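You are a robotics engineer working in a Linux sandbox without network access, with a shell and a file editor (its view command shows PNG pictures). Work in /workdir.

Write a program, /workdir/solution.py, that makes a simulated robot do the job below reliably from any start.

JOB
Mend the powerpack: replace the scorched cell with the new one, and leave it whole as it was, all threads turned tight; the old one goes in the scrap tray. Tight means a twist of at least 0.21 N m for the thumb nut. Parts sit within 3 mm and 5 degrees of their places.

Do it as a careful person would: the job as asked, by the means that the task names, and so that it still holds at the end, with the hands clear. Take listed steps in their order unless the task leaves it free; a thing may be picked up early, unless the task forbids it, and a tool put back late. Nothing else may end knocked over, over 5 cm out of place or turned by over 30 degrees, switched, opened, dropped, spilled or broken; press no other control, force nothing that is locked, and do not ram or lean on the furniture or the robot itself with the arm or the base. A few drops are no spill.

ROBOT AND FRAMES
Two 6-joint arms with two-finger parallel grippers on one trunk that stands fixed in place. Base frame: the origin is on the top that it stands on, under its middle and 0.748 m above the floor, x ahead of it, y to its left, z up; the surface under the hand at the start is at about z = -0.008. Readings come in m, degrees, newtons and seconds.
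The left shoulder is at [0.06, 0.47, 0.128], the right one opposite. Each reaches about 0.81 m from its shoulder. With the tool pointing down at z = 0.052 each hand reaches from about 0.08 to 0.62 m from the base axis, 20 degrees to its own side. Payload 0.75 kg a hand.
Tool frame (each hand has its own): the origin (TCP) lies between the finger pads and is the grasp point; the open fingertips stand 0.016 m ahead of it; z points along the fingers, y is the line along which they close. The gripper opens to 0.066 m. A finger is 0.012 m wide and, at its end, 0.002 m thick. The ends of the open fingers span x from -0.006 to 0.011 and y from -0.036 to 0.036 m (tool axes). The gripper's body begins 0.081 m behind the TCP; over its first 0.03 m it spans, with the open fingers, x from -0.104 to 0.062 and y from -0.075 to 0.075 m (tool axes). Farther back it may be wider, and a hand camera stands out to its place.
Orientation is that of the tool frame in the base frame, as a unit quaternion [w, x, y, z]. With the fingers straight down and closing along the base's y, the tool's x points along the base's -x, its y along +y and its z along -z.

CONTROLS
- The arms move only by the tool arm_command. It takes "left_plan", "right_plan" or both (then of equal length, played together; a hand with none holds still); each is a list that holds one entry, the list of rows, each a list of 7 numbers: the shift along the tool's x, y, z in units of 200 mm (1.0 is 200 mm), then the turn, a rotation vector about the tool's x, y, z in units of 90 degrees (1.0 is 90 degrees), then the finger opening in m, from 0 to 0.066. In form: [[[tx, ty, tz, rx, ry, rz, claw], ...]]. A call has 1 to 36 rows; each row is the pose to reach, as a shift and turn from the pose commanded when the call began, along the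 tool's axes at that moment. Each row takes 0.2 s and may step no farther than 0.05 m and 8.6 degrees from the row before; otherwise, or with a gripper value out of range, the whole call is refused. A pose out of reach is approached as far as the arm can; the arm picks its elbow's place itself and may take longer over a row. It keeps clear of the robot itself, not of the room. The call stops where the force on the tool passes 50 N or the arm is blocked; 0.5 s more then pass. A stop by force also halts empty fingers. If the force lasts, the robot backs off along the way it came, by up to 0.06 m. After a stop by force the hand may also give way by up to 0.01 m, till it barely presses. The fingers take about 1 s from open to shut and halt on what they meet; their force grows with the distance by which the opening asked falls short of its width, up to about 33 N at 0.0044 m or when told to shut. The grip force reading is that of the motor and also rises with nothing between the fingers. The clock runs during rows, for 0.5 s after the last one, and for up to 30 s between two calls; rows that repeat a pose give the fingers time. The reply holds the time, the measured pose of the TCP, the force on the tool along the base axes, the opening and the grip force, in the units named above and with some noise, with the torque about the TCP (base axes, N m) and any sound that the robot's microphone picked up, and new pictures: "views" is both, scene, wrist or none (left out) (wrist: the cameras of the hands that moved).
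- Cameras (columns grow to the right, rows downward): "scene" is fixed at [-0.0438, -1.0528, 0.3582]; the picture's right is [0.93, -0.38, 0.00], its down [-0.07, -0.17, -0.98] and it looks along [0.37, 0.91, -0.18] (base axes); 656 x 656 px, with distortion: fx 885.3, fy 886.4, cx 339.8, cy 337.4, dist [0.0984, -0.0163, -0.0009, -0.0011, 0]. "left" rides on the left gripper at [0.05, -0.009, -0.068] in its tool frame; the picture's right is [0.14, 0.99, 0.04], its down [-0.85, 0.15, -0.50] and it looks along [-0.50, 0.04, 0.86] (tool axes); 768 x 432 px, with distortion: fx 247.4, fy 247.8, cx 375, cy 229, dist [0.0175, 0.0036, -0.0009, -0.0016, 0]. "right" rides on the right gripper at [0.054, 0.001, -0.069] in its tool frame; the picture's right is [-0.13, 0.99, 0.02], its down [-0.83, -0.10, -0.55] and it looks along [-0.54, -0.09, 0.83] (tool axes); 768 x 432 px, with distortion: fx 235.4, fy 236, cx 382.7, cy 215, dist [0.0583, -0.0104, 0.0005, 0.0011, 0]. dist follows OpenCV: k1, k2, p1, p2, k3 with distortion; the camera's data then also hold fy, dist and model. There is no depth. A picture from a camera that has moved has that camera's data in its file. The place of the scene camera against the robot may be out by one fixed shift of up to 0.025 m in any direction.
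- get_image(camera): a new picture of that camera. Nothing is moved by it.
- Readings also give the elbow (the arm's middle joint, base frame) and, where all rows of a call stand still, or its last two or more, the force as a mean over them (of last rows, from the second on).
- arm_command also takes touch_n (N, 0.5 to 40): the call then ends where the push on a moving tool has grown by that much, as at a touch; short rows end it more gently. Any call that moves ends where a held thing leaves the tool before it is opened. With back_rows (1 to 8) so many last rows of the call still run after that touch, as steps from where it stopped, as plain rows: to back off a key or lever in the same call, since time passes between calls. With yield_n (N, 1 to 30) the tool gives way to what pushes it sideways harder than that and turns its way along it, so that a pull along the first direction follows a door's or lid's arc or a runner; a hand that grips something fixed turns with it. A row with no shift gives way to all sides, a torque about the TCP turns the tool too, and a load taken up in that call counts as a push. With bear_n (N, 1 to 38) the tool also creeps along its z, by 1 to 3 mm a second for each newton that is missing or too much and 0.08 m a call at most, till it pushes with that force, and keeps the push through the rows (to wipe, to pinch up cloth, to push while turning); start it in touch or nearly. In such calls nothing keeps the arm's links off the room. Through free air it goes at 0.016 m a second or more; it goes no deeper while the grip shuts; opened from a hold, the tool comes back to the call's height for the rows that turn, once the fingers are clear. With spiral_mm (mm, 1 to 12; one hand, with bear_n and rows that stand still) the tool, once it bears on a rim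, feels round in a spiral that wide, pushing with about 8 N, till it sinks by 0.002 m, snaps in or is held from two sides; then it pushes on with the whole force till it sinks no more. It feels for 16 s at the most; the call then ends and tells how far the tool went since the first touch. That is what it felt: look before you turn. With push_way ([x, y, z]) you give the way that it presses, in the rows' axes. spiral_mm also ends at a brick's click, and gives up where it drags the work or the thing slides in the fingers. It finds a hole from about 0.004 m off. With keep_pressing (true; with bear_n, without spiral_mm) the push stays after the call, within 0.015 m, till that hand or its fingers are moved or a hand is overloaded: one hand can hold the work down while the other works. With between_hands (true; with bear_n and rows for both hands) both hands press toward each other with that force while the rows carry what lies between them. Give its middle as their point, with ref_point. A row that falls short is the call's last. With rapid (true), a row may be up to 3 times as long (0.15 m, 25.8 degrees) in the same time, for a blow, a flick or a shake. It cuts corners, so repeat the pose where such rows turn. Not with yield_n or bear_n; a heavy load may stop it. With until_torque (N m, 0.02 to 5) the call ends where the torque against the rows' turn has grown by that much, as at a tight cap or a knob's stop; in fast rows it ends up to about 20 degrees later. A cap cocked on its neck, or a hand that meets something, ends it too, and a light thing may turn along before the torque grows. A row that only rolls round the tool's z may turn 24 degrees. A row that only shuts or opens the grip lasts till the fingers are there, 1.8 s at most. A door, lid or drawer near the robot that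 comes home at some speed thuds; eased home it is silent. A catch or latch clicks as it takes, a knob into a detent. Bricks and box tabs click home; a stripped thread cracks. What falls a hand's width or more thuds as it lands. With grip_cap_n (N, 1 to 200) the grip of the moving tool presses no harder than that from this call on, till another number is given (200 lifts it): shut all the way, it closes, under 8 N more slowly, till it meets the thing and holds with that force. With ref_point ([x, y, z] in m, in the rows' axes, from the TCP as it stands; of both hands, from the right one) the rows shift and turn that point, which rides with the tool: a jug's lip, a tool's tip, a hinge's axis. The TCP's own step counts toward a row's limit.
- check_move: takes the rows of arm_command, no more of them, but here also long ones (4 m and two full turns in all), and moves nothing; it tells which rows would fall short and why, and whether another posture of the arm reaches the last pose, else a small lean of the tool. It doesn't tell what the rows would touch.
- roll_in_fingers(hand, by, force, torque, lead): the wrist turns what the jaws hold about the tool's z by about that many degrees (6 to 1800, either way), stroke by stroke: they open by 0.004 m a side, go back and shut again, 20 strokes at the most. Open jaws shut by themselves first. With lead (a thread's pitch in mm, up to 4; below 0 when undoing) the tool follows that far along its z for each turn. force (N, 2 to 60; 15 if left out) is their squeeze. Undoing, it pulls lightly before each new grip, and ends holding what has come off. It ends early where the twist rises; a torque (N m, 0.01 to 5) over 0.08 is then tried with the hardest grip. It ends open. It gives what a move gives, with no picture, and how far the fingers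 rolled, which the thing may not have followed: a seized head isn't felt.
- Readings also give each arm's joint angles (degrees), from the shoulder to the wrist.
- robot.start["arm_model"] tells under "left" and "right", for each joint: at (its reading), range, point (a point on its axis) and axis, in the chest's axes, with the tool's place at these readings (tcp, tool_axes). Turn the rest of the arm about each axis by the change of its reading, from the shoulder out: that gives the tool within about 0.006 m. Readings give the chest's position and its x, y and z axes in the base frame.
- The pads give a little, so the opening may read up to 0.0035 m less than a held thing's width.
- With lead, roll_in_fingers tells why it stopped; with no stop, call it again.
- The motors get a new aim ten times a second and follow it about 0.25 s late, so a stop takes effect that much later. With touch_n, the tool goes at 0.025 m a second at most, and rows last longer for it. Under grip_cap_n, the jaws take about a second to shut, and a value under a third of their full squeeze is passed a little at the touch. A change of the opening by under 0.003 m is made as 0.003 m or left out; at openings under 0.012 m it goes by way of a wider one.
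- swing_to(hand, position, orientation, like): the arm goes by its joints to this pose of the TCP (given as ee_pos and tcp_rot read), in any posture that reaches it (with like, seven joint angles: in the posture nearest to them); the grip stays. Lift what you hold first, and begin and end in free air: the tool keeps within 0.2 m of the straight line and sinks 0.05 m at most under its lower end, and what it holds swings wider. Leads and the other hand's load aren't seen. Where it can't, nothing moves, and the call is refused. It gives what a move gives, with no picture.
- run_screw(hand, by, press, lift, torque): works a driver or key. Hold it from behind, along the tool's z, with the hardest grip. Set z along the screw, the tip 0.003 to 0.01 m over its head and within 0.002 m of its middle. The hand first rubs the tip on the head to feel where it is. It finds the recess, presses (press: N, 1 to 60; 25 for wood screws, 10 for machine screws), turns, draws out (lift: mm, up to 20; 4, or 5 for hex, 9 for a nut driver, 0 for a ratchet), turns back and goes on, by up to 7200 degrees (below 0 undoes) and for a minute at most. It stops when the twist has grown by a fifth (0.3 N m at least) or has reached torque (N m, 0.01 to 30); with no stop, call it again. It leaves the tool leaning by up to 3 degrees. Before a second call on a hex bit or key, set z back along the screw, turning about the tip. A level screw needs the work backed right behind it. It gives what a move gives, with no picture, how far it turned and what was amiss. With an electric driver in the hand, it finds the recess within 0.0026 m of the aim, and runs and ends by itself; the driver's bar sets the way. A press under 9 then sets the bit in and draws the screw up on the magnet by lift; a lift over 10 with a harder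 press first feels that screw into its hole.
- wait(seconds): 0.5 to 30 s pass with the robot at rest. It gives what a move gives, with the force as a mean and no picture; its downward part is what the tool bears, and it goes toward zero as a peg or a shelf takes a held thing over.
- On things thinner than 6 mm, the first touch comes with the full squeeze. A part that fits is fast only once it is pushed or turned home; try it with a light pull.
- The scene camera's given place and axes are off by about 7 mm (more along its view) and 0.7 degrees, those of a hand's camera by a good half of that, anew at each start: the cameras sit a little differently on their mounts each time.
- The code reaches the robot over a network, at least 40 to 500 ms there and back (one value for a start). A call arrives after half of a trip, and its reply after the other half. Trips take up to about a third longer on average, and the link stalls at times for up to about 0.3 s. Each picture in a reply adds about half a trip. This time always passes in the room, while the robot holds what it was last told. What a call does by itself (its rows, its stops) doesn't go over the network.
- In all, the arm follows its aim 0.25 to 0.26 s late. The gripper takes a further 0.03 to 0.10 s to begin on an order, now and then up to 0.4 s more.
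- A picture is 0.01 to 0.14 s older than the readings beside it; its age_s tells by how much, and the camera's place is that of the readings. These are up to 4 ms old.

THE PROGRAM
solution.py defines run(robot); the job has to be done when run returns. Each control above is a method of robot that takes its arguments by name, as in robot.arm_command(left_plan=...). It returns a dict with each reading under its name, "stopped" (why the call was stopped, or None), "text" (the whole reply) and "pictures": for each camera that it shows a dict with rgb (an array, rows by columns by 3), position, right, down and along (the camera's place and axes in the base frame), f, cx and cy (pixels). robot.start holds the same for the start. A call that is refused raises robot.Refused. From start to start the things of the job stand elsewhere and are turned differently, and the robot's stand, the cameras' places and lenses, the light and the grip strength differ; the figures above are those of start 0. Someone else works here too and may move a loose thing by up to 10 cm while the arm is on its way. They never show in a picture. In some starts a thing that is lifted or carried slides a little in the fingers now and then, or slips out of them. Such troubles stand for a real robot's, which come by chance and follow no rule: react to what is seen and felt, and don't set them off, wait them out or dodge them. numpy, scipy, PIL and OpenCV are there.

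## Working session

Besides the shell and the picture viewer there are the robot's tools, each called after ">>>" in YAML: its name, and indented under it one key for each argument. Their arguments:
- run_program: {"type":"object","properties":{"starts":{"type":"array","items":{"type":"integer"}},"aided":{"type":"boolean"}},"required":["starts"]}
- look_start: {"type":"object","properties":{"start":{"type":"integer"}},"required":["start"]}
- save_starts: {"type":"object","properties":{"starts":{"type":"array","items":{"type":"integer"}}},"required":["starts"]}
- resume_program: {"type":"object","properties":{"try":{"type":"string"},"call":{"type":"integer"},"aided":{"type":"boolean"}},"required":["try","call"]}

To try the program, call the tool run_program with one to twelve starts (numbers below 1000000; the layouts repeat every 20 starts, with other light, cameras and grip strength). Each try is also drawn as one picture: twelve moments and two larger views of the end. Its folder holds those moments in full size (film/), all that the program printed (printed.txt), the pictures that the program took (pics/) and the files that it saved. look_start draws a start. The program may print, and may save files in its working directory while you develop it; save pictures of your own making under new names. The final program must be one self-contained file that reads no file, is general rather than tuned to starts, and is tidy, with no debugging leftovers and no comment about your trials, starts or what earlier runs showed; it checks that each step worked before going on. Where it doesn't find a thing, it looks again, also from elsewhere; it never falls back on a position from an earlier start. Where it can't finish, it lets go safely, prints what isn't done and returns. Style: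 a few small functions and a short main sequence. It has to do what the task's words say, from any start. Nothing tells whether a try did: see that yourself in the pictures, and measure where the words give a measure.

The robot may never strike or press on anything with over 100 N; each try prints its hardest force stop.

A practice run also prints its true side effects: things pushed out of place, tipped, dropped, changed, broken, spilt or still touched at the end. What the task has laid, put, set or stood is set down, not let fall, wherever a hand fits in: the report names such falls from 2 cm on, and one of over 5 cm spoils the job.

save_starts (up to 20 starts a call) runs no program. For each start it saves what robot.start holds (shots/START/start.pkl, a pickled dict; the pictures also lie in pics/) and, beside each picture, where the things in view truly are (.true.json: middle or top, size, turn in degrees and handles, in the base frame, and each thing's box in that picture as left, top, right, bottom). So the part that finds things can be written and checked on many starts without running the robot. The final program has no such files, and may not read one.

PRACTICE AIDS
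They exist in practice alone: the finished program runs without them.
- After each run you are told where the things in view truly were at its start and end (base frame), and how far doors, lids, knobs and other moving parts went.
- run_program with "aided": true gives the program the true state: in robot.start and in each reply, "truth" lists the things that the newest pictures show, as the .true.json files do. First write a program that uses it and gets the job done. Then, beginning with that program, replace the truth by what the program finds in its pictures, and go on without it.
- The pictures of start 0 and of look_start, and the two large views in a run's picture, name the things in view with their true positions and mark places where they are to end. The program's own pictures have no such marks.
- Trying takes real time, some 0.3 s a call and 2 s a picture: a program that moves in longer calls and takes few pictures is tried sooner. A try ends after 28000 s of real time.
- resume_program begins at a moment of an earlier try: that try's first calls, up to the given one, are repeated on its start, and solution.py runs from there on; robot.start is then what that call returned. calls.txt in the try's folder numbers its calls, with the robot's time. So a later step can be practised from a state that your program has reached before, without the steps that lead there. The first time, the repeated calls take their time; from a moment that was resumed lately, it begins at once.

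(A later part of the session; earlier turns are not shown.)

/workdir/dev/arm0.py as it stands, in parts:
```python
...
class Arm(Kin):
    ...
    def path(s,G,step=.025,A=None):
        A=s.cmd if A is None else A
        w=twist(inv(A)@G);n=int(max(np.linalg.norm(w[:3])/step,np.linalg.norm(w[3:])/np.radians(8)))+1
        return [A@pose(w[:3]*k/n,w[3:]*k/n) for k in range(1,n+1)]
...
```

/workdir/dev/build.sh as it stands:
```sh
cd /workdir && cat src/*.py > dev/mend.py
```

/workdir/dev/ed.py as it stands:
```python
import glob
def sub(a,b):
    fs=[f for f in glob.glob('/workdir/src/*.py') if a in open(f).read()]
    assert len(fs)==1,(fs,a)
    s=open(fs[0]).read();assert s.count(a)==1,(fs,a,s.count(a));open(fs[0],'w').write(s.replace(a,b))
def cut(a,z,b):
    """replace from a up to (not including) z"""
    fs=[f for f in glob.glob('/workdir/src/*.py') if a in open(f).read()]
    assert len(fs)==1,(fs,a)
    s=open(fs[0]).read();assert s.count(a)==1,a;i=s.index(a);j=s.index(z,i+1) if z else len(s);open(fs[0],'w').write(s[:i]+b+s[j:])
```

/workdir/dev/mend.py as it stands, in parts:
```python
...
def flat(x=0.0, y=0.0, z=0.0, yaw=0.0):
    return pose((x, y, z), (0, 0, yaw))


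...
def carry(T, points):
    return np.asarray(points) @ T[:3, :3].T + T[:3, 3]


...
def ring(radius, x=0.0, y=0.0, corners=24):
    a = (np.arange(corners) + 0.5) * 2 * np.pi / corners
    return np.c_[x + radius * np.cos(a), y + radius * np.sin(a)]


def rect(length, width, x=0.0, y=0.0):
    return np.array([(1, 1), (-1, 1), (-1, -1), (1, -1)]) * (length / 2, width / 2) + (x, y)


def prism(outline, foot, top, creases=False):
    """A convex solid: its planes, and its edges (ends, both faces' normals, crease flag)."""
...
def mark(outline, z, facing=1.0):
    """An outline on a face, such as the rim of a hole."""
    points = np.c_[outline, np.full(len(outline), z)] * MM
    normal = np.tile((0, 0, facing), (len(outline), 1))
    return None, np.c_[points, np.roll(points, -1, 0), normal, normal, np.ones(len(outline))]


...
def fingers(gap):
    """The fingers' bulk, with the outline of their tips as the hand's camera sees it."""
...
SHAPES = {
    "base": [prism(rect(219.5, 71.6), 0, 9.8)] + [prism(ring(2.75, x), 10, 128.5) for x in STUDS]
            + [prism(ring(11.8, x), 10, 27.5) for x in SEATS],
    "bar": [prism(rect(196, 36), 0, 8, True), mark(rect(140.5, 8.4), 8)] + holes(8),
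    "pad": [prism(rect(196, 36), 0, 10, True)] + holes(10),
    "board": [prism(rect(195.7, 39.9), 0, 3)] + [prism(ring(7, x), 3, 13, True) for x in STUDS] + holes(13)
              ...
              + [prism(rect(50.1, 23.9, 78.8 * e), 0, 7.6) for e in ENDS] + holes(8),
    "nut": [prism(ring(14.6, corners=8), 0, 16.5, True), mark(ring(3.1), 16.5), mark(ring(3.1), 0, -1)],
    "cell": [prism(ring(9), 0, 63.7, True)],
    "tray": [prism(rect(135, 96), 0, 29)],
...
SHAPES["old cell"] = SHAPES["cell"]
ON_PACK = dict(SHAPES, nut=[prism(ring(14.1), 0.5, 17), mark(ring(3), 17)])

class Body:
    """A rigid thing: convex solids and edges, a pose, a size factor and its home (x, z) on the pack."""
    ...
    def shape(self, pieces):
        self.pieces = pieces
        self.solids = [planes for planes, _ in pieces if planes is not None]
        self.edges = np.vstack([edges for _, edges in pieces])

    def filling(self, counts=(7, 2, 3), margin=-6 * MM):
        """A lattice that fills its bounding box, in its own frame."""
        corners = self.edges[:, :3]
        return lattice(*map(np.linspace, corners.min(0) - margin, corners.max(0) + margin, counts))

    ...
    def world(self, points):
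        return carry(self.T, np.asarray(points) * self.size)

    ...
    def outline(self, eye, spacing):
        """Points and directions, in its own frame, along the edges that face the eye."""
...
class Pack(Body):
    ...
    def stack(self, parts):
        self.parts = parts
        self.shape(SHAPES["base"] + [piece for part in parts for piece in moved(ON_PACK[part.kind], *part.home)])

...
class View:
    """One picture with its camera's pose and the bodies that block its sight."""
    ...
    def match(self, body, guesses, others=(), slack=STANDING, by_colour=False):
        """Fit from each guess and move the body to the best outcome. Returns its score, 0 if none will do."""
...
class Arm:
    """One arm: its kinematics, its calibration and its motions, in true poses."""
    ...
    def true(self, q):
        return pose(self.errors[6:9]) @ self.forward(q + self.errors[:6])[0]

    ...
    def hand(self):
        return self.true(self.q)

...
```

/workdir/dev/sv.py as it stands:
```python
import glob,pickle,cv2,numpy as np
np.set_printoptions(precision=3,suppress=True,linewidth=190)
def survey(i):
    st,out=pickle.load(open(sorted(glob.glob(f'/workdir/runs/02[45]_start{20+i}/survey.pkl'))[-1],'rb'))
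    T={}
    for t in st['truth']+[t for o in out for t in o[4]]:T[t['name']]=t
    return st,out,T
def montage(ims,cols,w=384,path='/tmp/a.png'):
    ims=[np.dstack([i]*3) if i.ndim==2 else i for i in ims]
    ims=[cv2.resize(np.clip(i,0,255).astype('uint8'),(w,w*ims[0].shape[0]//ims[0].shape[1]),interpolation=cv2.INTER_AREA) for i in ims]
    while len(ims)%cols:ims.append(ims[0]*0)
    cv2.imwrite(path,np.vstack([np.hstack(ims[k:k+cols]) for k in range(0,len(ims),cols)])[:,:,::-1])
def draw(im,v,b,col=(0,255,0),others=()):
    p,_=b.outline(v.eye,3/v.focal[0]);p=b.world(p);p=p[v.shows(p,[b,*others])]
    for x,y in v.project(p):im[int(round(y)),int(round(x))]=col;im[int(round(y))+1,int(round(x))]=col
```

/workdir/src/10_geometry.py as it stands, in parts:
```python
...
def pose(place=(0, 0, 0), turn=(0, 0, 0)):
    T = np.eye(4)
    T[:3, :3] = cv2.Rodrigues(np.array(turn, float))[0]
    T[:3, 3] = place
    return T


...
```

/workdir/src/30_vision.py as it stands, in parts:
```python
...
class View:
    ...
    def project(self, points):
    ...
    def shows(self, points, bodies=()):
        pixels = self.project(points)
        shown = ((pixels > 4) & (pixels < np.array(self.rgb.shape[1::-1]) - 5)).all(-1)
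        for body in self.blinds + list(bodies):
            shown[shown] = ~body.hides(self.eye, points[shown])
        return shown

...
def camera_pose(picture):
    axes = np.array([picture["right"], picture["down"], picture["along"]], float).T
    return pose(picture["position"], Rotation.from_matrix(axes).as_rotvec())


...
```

View /tmp/a.png

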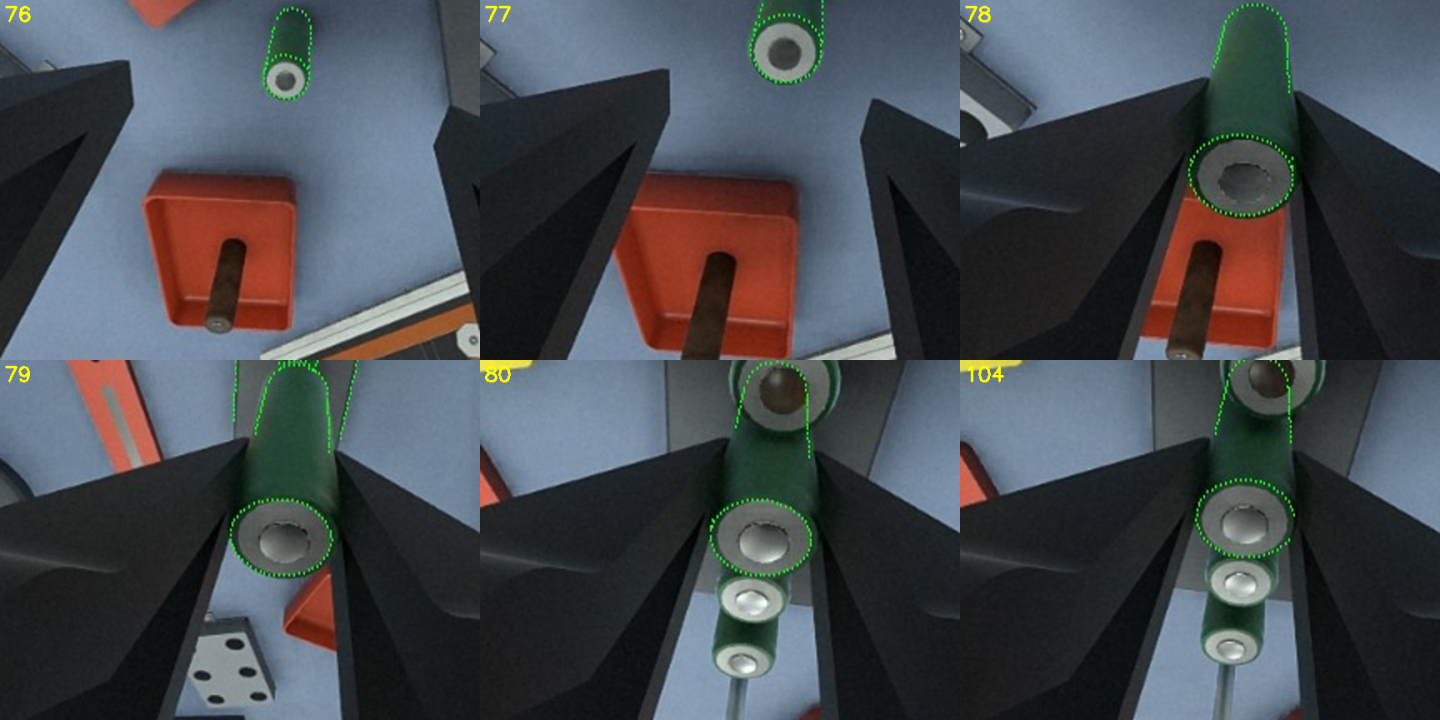

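```bash
cd /workdir/dev; cat > rm.py <<'E'
"""offline re-match harness"""
import sys,os
from sv import *
import mend
from mend import *
np.set_printoptions(precision=1)
NAMES={'pack':'base','old cell':'scorch'}
def load(run,n):
    d=glob.glob(f'/workdir/runs/{run}*')[0];f=open(f'{d}/ov/{n}.pkl','rb');D=pickle.load(f);ms=[]
    while 1:
        try:ms.append(pickle.load(f))
        except EOFError:break
    return D,ms
def mkview(D):
    v=View(dict(D['pic'],rgb=cv2.imdecode(D['png'],1)),D['T']);v.q,v.gap,v.truth,v.hand=D['q'],D['gap'],D['truth'],D['hand']
    v.blinds=[Body('fingers',D['hand'],pieces=fingers(D['gap'])[0])];return v
def fresh(b):
    if b.kind=='pack':b.stack(b.parts)
    else:b.shape(SHAPES[b.kind])
def matches(run,kinds):
    d=glob.glob(f'/workdir/runs/{run}*')[0]
    for n in sorted(int(os.path.basename(p)[:-4]) for p in glob.glob(d+'/ov/*.pkl')):
        D,ms=load(run,n)
        for m in ms:
            if m[0].kind in kinds:yield n,mkview(D),m
def tru(v,b):
    ts=[t for t in v.truth if NAMES.get(b.kind,b.kind) in t['name']]
    return min(ts,key=lambda t:norm(t['centre'][:2]-b.T[:2,3])) if ts else None
def err(v,b):
    t=tru(v,b)
    return np.full(3,np.nan) if t is None else (carry(b.T,(0,0,HEIGHT[b.kind]*b.size/2e3))-t['centre'])*1e3
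HEIGHT={'pack':129.5,'cell':65,'old cell':65,'nut':16.5,'bar':8,'pad':10,'board':13,'hood':99,'handle':34,'tray':29}
E
cat > /tmp/d2.py <<'E'
import sys;sys.path.insert(0,'/workdir/dev')
from rm import *
M=list(matches('032',['cell']))
for r1,z1,r2,z2,top in [(7.4,64,3.8,64.5,63),(7.7,64,3.8,64.5,63),(8,64,3.8,64.5,63),(8.2,64,4,64.5,63),(8,64,4,64.5,63),(8,64,4,65,63),(8,64,4,64,63),(7.8,64,4,64.5,63.5)]:
    SHAPES['cell']=[prism(ring(9),0.5,top),mark(ring(r1),z1),mark(ring(r2),z2)]
    S=[];E=[]
    for n,v,(b,T0,g,o,a,k,s) in M:
        if n in(80,88,96,104):continue
        fresh(b);S.append(v.match(b,[T@flat(z=z) for T in g for z in(0,.004)],o,*a,**k));E.append(err(v,b))
    print(r1,z1,r2,z2,top,round(np.mean(S),3),np.array(E)[:,2])
E
python /tmp/d2.py
```

```text
7.4 64 3.8 64.5 63 0.671 [ 2.1  0.7  1.4  2.4  2.7 -1.  -0.2 -0.6 -0.9 -1.4 -1.8 -1.1 -1.4 -1.1 -2.6 -1.5 -0.6 -1.4 -1.  -0.4 -2.6 -1.5 -0.5 -1.9 -0.7 -0.9]
7.7 64 3.8 64.5 63 0.648 [ 2.4  0.3  1.1  1.6  3.  -4.3 -1.9 -2.6 -2.8 -2.7 -1.5 -2.8 -2.8 -3.4 -2.8 -2.7 -0.4 -3.2 -2.8 -3.  -2.9 -1.3 -0.3 -3.5 -2.2 -2.7]
8 64 3.8 64.5 63 0.634 [-1.  -0.7  1.5  1.  -1.9 -3.3 -3.3 -4.5 -4.  -3.9  2.  -0.1  0.4 -5.3 -3.2 -1.2 -0.5 -2.6 -1.7 -4.6 -3.7 -1.9  0.1 -0.2 -1.  -4.6]
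8.2 64 4 64.5 63 0.626 [-1.3 -0.9  1.2  0.9 -0.1 -4.8 -3.3 -6.1 -3.3 -5.  -1.3 -0.5 -0.8 -2.4 -3.6 -1.9  2.9 -0.9 -0.5 -2.5 -4.1 -2.4 -0.6 -0.6 -0.1 -2.3]
8 64 4 64.5 63 0.64 [-1.  -1.1  1.4  1.1 -2.1 -5.2 -3.4 -4.5 -5.2 -3.9  2.1 -1.9  0.4 -1.8 -3.4 -1.4 -0.4 -2.  -2.2 -4.6 -3.8 -2.  -1.8 -0.2 -1.7 -4.5]
8 64 4 65 63 0.635 [-1.  -1.4  1.5  1.1 -2.1 -6.  -3.4 -4.3 -5.1 -3.9 -1.6 -1.8  0.4 -5.1 -6.  -3.9 -0.3 -0.6 -1.7 -4.6 -6.5 -2.1 -2.  -0.2 -2.1 -4.5]
8 64 4 64 63 0.628 [-1.2  0.5  1.6  1.  -2.1 -6.1 -3.4 -4.4 -5.2 -3.9  2.1  0.8  0.4 -1.8 -3.3 -1.5 -0.3 -2.5 -1.6 -4.6 -3.6 -4.5 -0.1 -2.1 -1.1 -4.5]
7.8 64 4 64.5 63.5 0.664 [-1.8 -0.3  0.5  1.3  2.9 -5.8 -2.3 -2.8 -2.8 -2.9 -1.4 -3.6 -3.7 -3.8 -4.6 -2.8  2.6 -4.9 -3.5 -3.2 -4.2 -3.2  2.7 -4.8 -3.  -3.1]
```

```bash
cd /workdir/dev; cat > /tmp/d2.py <<'E'
import sys;sys.path.insert(0,'/workdir/dev')
from rm import *
M=list(matches('032',['cell']))
for r1,z1,r2,z2,top in [(7.4,64,3.6,64.5,63),(7.2,64,3.6,64.5,63),(7.2,64,3.5,64.5,63.4),(7.2,64.3,3.5,65,63.4),(7.0,64,3.5,64.5,63),(7.3,64,3.5,64.2,63),(7.3,64,3.5,64.6,62.5)]:
    SHAPES['cell']=[prism(ring(9),0.5,top),mark(ring(r1),z1),mark(ring(r2),z2)]
    S=[];E=[]
    for n,v,(b,T0,g,o,a,k,s) in M:
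        if n in(80,88,96,104):continue
        fresh(b);v.match(b,[T@flat(z=z) for T in g for z in(0,.004)],o,*a,**k);S.append(v.match(b,[b.T],o,*a,**k));E.append(err(v,b))
    print(r1,z1,r2,z2,top,round(np.mean(S),3),np.array(E)[:,2])
E
python /tmp/d2.py
```

```text
7.4 64 3.6 64.5 63 0.666 [-0.1  1.1  1.5  2.6 -0.1 -1.1  0.  -0.5 -0.6 -0.9 -1.5 -1.3 -1.4 -1.1 -0.9 -0.9 -1.2 -1.6 -1.3 -0.5 -2.5 -1.2 -2.4 -1.9 -0.9 -0.5]
7.2 64 3.6 64.5 63 0.654 [-0.5  1.9  1.8  2.8  0.3  0.8  0.9  0.4  0.1 -0.1  0.4  0.4 -0.4 -0.1 -0.2 -0.1 -0.4  0.  -0.4  0.6 -1.8 -0.5  0.7 -0.4 -0.1  0.6]
7.2 64 3.5 64.5 63.4 0.618 [-1.3  1.1  1.4  3.   0.1  0.6  0.6  0.  -0.1 -0.2  1.4  0.  -0.6 -0.4 -0.5 -0.4 -0.2 -0.5 -0.7  0.2 -2.4 -0.9  1.  -1.  -0.3  0.1]
7.2 64.3 3.5 65 63.4 0.653 [-1.2  1.4  1.4  2.5  0.   0.6  0.5  0.  -0.2 -0.4  1.1  0.  -0.8 -0.5 -0.5 -0.5 -0.5 -0.4 -0.8  0.2 -2.2 -0.9  0.1 -0.9 -0.4  0.2]
7.0 64 3.5 64.5 63 0.581 [-1.8  4.2  2.1  1.1  1.8  2.8  1.3  1.2 -3.3 -0.1  3.1  2.   0.7  0.9  0.6  0.7  1.   1.3  0.7  1.6 -1.3  0.1  1.7  1.2  0.9  1.7]
7.3 64 3.5 64.2 63 0.657 [-1.4  1.3  1.6  2.7 -0.9 -0.1  0.4 -0.1 -0.3 -0.4 -0.8 -0.5 -0.9 -0.6 -0.5 -0.5 -0.7 -0.9 -0.8 -0.  -2.1 -0.9 -0.1 -1.4 -0.5  0. ]
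7.3 64 3.5 64.6 62.5 0.651 [ 4.5  2.3  1.5  2.9  2.2  0.6  0.3 -0.2 -0.5 -0.7 -0.7 -0.  -0.3 -0.1 -0.9 -0.8 -0.8 -0.2 -0.4  0.5 -2.5 -1.2 -1.1 -0.8  0.   0.6]
```

```bash
cd /workdir/dev; python - <<'E'
from ed import *
sub('"cell": [prism(ring(9), 0, 63.7, True)],','"cell": [prism(ring(9), 0.5, 63), mark(ring(7.25), 64.2), mark(ring(3.65), 64.8)],')
E
sh build.sh; cat > big.py <<'E'
# big.py RUN:n[:half] ... : enlarged crops round the last matched body with its outline
from rm import *
def big(v,b,half=60,k=5,others=(),extra=()):
    c=v.project(b.world(b.filling().mean(0))).round().astype(int);x0,y0=c-half
    im=cv2.warpAffine(v.picture['rgb'],np.array([[k,0,-k*x0],[0,k,-k*y0]],float),(2*half*k,2*half*k),flags=cv2.INTER_CUBIC)
    im=(255*(im/255.)**.7).astype('uint8')
    for b,col in zip([b,*extra],[(0,255,0),(255,0,255),(255,255,0)]):
        p,_=b.outline(v.eye,3/v.focal[0]);p=b.world(p);p=p[v.shows(p,[b,*others])]
        for x,y in v.project(p):cv2.circle(im,(int((x-x0)*k),int((y-y0)*k)),1,col,-1)
    return im
if __name__=='__main__':
    ims=[]
    for a in sys.argv[1:]:
        r,n,h=(a.split(':')+['55'])[:3];D,ms=load(r,n);ims.append(big(mkview(D),ms[0][0],int(h),max(1,round(260/int(h))),extra=[m[0] for m in ms[1:]]))
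    montage(ims,min(3,len(ims)),480)
E
python big.py 032:33 032:34 032:37 030:36 030:40 032:32:35
```

```text
(no output)
```

View /tmp/a.png

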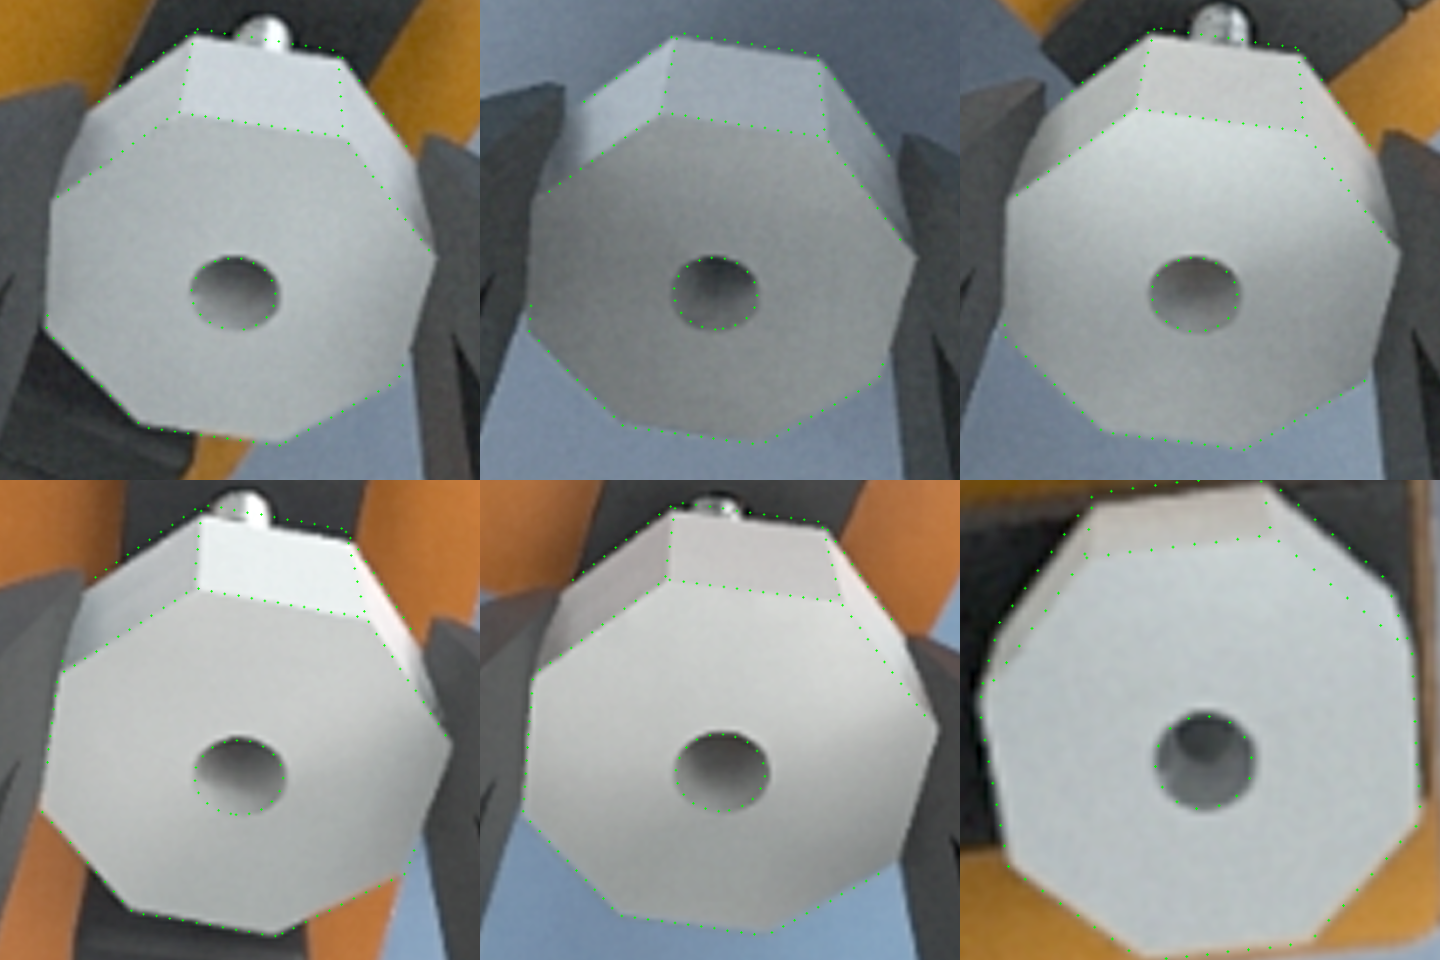

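```bash
cd /workdir/dev; cat > /tmp/d3.py <<'E'
import sys;sys.path.insert(0,'/workdir/dev')
from rm import *
import sv
np.set_printoptions(precision=2)
A={}
for i in range(20):
    st,out,T=sv.survey(i);s=T['powerpack base']['size'][0]/.22
    for k in('thumb nut','carrying handle','pack hood','powerpack base'):A.setdefault(k,[]).append(np.array(T[k]['size'])/s*1e3)
for k in A:print(k,np.mean(A[k],0),np.std(A[k],0))
M=[m for r in('032','030') for m in matches(r,['nut']) if m[0] in(33,34,37,38,36,40,41) and m[1].gap<.03]
for R,h,r in[(14.4,16.3,3.05),(14.4,16,3.05),(14.4,15.7,3.05),(14.4,15.4,3.05),(14.4,15.1,3.05),(14.4,15.4,3.15),(14.4,15.4,2.95)]:
    SHAPES['nut']=[prism(ring(R,corners=8),0,h,True),mark(ring(r),h)];S=[];P=[]
    for n,v,(b,T0,g,o,a,k,s) in M:
        b=copy(b);fresh(b);G=inv(v.hand)@b.T;b.T=v.hand@pose(G[:3,3],(0,np.pi,0))
        for _ in range(3):s=v.fit(b,slack=np.array([.01,.01,.01,1e-4,1e-4,.05]),reaches=(5,3,2,2))
        S.append(s);P.append((inv(v.hand)@b.T)[:3,3]*1e3)
    print(R,h,r,round(np.mean(S),3),np.array(P)[:,0],np.array(P)[:,2])
print([m[1].gap for m in M])
E
python /tmp/d3.py; grep -h "calibrate\|place_cam" ../runs/032*/log.txt ../runs/028*/log.txt | sed -E 's/ +/ /g' | awk '/place/{print} /calib/{print $(NF-12),$(NF-11),$(NF-10),$NF}'
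```

```text
thumb nut [28.97 28.97 17.01] [0.31 0.31 0.25]
carrying handle [208.09  24.08  33.96] [0.42 0.26 0.31]
pack hood [211.99  55.97  98.88] [0.36 0.27 0.3 ]
powerpack base [220.    71.93 129.63] [0.   0.29 0.38]
14.4 16.3 3.05 0.551 [-0.54 -0.74  0.38  0.16  0.08 -0.05  2.23  1.43] [18.76 19.12 16.71 17.08 18.57 18.88 18.4  21.39]
14.4 16 3.05 0.551 [-0.63 -0.77  0.39  0.16  0.09 -0.06  2.26  1.4 ] [18.56 18.86 16.38 16.77 18.24 18.58 18.04 21.09]
14.4 15.7 3.05 0.558 [-0.78 -0.87  0.38  0.17  0.08 -0.07  2.29  1.36] [18.42 18.66 16.09 16.45 17.93 18.27 17.68 20.82]
14.4 15.4 3.05 0.561 [-0.87 -1.06  0.37  0.15  0.03 -0.09  2.26  1.35] [18.22 18.6  15.78 16.16 17.65 17.97 17.39 20.51]
14.4 15.1 3.05 0.567 [-0.9  -1.15  0.27  0.13 -0.02 -0.14  1.84  1.38] [17.93 18.39 15.58 15.86 17.39 17.71 17.55 20.14]
14.4 15.4 3.15 0.571 [-0.92 -1.09  0.34  0.12  0.   -0.12  2.18  1.33] [18.28 18.65 15.82 16.2  17.69 17.99 17.5  20.55]
14.4 15.4 2.95 0.536 [-0.86 -1.01  0.38  0.16  0.03 -0.08  2.26  1.36] [18.18 18.49 15.77 16.15 17.64 17.97 17.37 20.5 ]
[0.0269, 0.0269, 0.0269, 0.0269, 0.0279, 0.0279, 0.0277, 0.0277]
[25 p10] place_camera [ 52.5 4.3 -72.8] given [ 50.6 3.1 -68.4]
[46 p20] place_camera [ 46.2 -2.2 -68.2] given [ 49.4 -1.9 -67.4]
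] s1.043 [282.8 [1.041]
] s1.047 [283.2 [1.041]
] s1.041 [282.2 [1.041]
] s1.041 [282.2 [1.041]
0.] s1.041 [282.2 [1.041]
[23 p9] place_camera [ 46.3 -6.3 -69.7] given [ 47.4 -4.7 -71. ]
[42 p18] place_camera [ 45. -7. -65.5] given [ 47.4 -4. -67. ]
s1.064 [310. -10.8 [1.077]
] s1.072 [310.4 [1.077]
] s1.072 [311.9 [1.077]
] s1.072 [311.9 [1.077]
] s1.072 [311.9 [1.077]
```

```bash
cd /workdir/dev; ls ../shots | head -30 | tr '\n' ' '; ls ../shots/17 ../shots/17/pics; python - <<'E'
from sv import *
import json
ims=[]
for i in (17,8,10):
    st=pickle.load(open(f'/workdir/shots/{i}/start.pkl','rb'));im=st['pictures']['scene']['rgb']
    T=json.load(open(glob.glob(f'/workdir/shots/{i}/pics/*scene.true.json')[0]))
    T=T if isinstance(T,list) else T['things']
    for t in T:
        if t['name']=='thumb nut':
            l,u,r,b=t['box'];x,y=int((l+r)/2),int((u+b)/2);ims.append(cv2.resize(im[y-20:y+20,x-20:x+20],(320,320),interpolation=cv2.INTER_CUBIC))
montage(ims,6,240)
E
```

```text
0 1 10 11 12 13 14 15 16 17 18 19 2 3 4 5 6 7 8 9 ../shots/17:
pics
start.pkl

../shots/17/pics:
000_left.json
000_left.png
000_left.true.json
000_right.json
000_right.png
000_right.true.json
000_scene.json
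000_scene.png
000_scene.true.json
```

View /tmp/a.png

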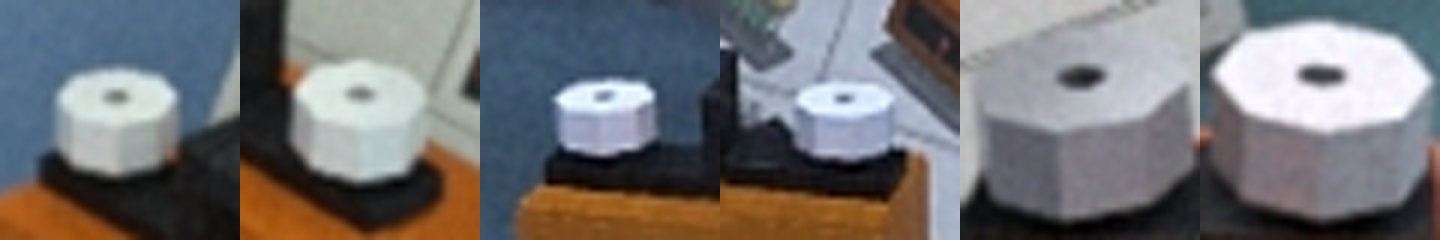

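```bash
cd /workdir/dev; python - <<'E'
from ed import *
sub('''"nut": [prism(ring(14.6, corners=8), 0, 16.5, True), mark(ring(3.1), 16.5), mark(ring(3.1), 0, -1)],''','''"nut": [prism(ring(14.5, corners=8), 2, 17, True), mark(ring(3.15), 17)],''')
sub("nut=[prism(ring(14.1), 0.5, 17), mark(ring(3), 17)]","nut=[prism(ring(14.1), 2, 17), mark(ring(3.15), 17)]")
E
sh build.sh; python - <<'E'
from rm import *
import types
ims=[]
for i in (17,0,8,10):
    st=pickle.load(open(f'/workdir/shots/{i}/start.pkl','rb'));P=st['pictures']['scene'];v=View(P,camera_pose(P));im=P['rgb'].copy()
    im=(255*(im/255.)**.6).astype('uint8')
    b=Body('x',flat(-.01,0,-.008),pieces=[prism(ring(50),0,40,True),prism(ring(25),40,100,True),prism(ring(25),100,200,True)]);draw(im,v,b)
    for side in('left','right'):
        a=Arm(types.SimpleNamespace(start=st),side,0)
        draw(im,v,Body('x',a.hand,pieces=[prism(rect(166,150,-21),-170,-81,True)]),(255,0,0))
    ims.append(im)
montage(ims,2,656)
for r in('032','030'):
  print([(n,round(m[-1],2),round((fresh(m[0]),v.match(m[0],m[2],m[3],*m[4],**m[5]))[1],2)) for n,v,m in matches(r,['pack'])].__repr__().replace('np.float64','').replace('(','').replace(')',''))
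E
```

```text
[30, 0.75, 0.75, 31, 0.75, 0.74, 35, 0.73, 0.73, 39, 0.84, 0.84, 43, 0.91, 0.91, 47, 0.72, 0.72, 51, 0.94, 0.94, 55, 0.93, 0.93, 59, 0.56, 0.6, 61, 0.55, 0.59, 75, 0.56, 0.59, 79, 0.64, 0.66, 83, 0.53, 0.57, 87, 0.66, 0.65, 91, 0.54, 0.58, 95, 0.7, 0.7, 99, 0.55, 0.58, 103, 0.67, 0.69, 105, 0.53, 0.59, 108, 0.54, 0.58, 111, 0.54, 0.59, 113, 0.52, 0.57, 115, 0.55, 0.59]
[34, 0.73, 0.73, 38, 0.73, 0.74, 42, 0.78, 0.77, 46, 0.88, 0.89, 50, 0.71, 0.71, 54, 0.9, 0.9, 59, 0.9, 0.9, 63, 0.6, 0.65, 66, 0.59, 0.64, 72, 0.6, 0.65, 73, 0.61, 0.65, 74, 0.61, 0.66, 75, 0.6, 0.65, 76, 0.6, 0.65]
```

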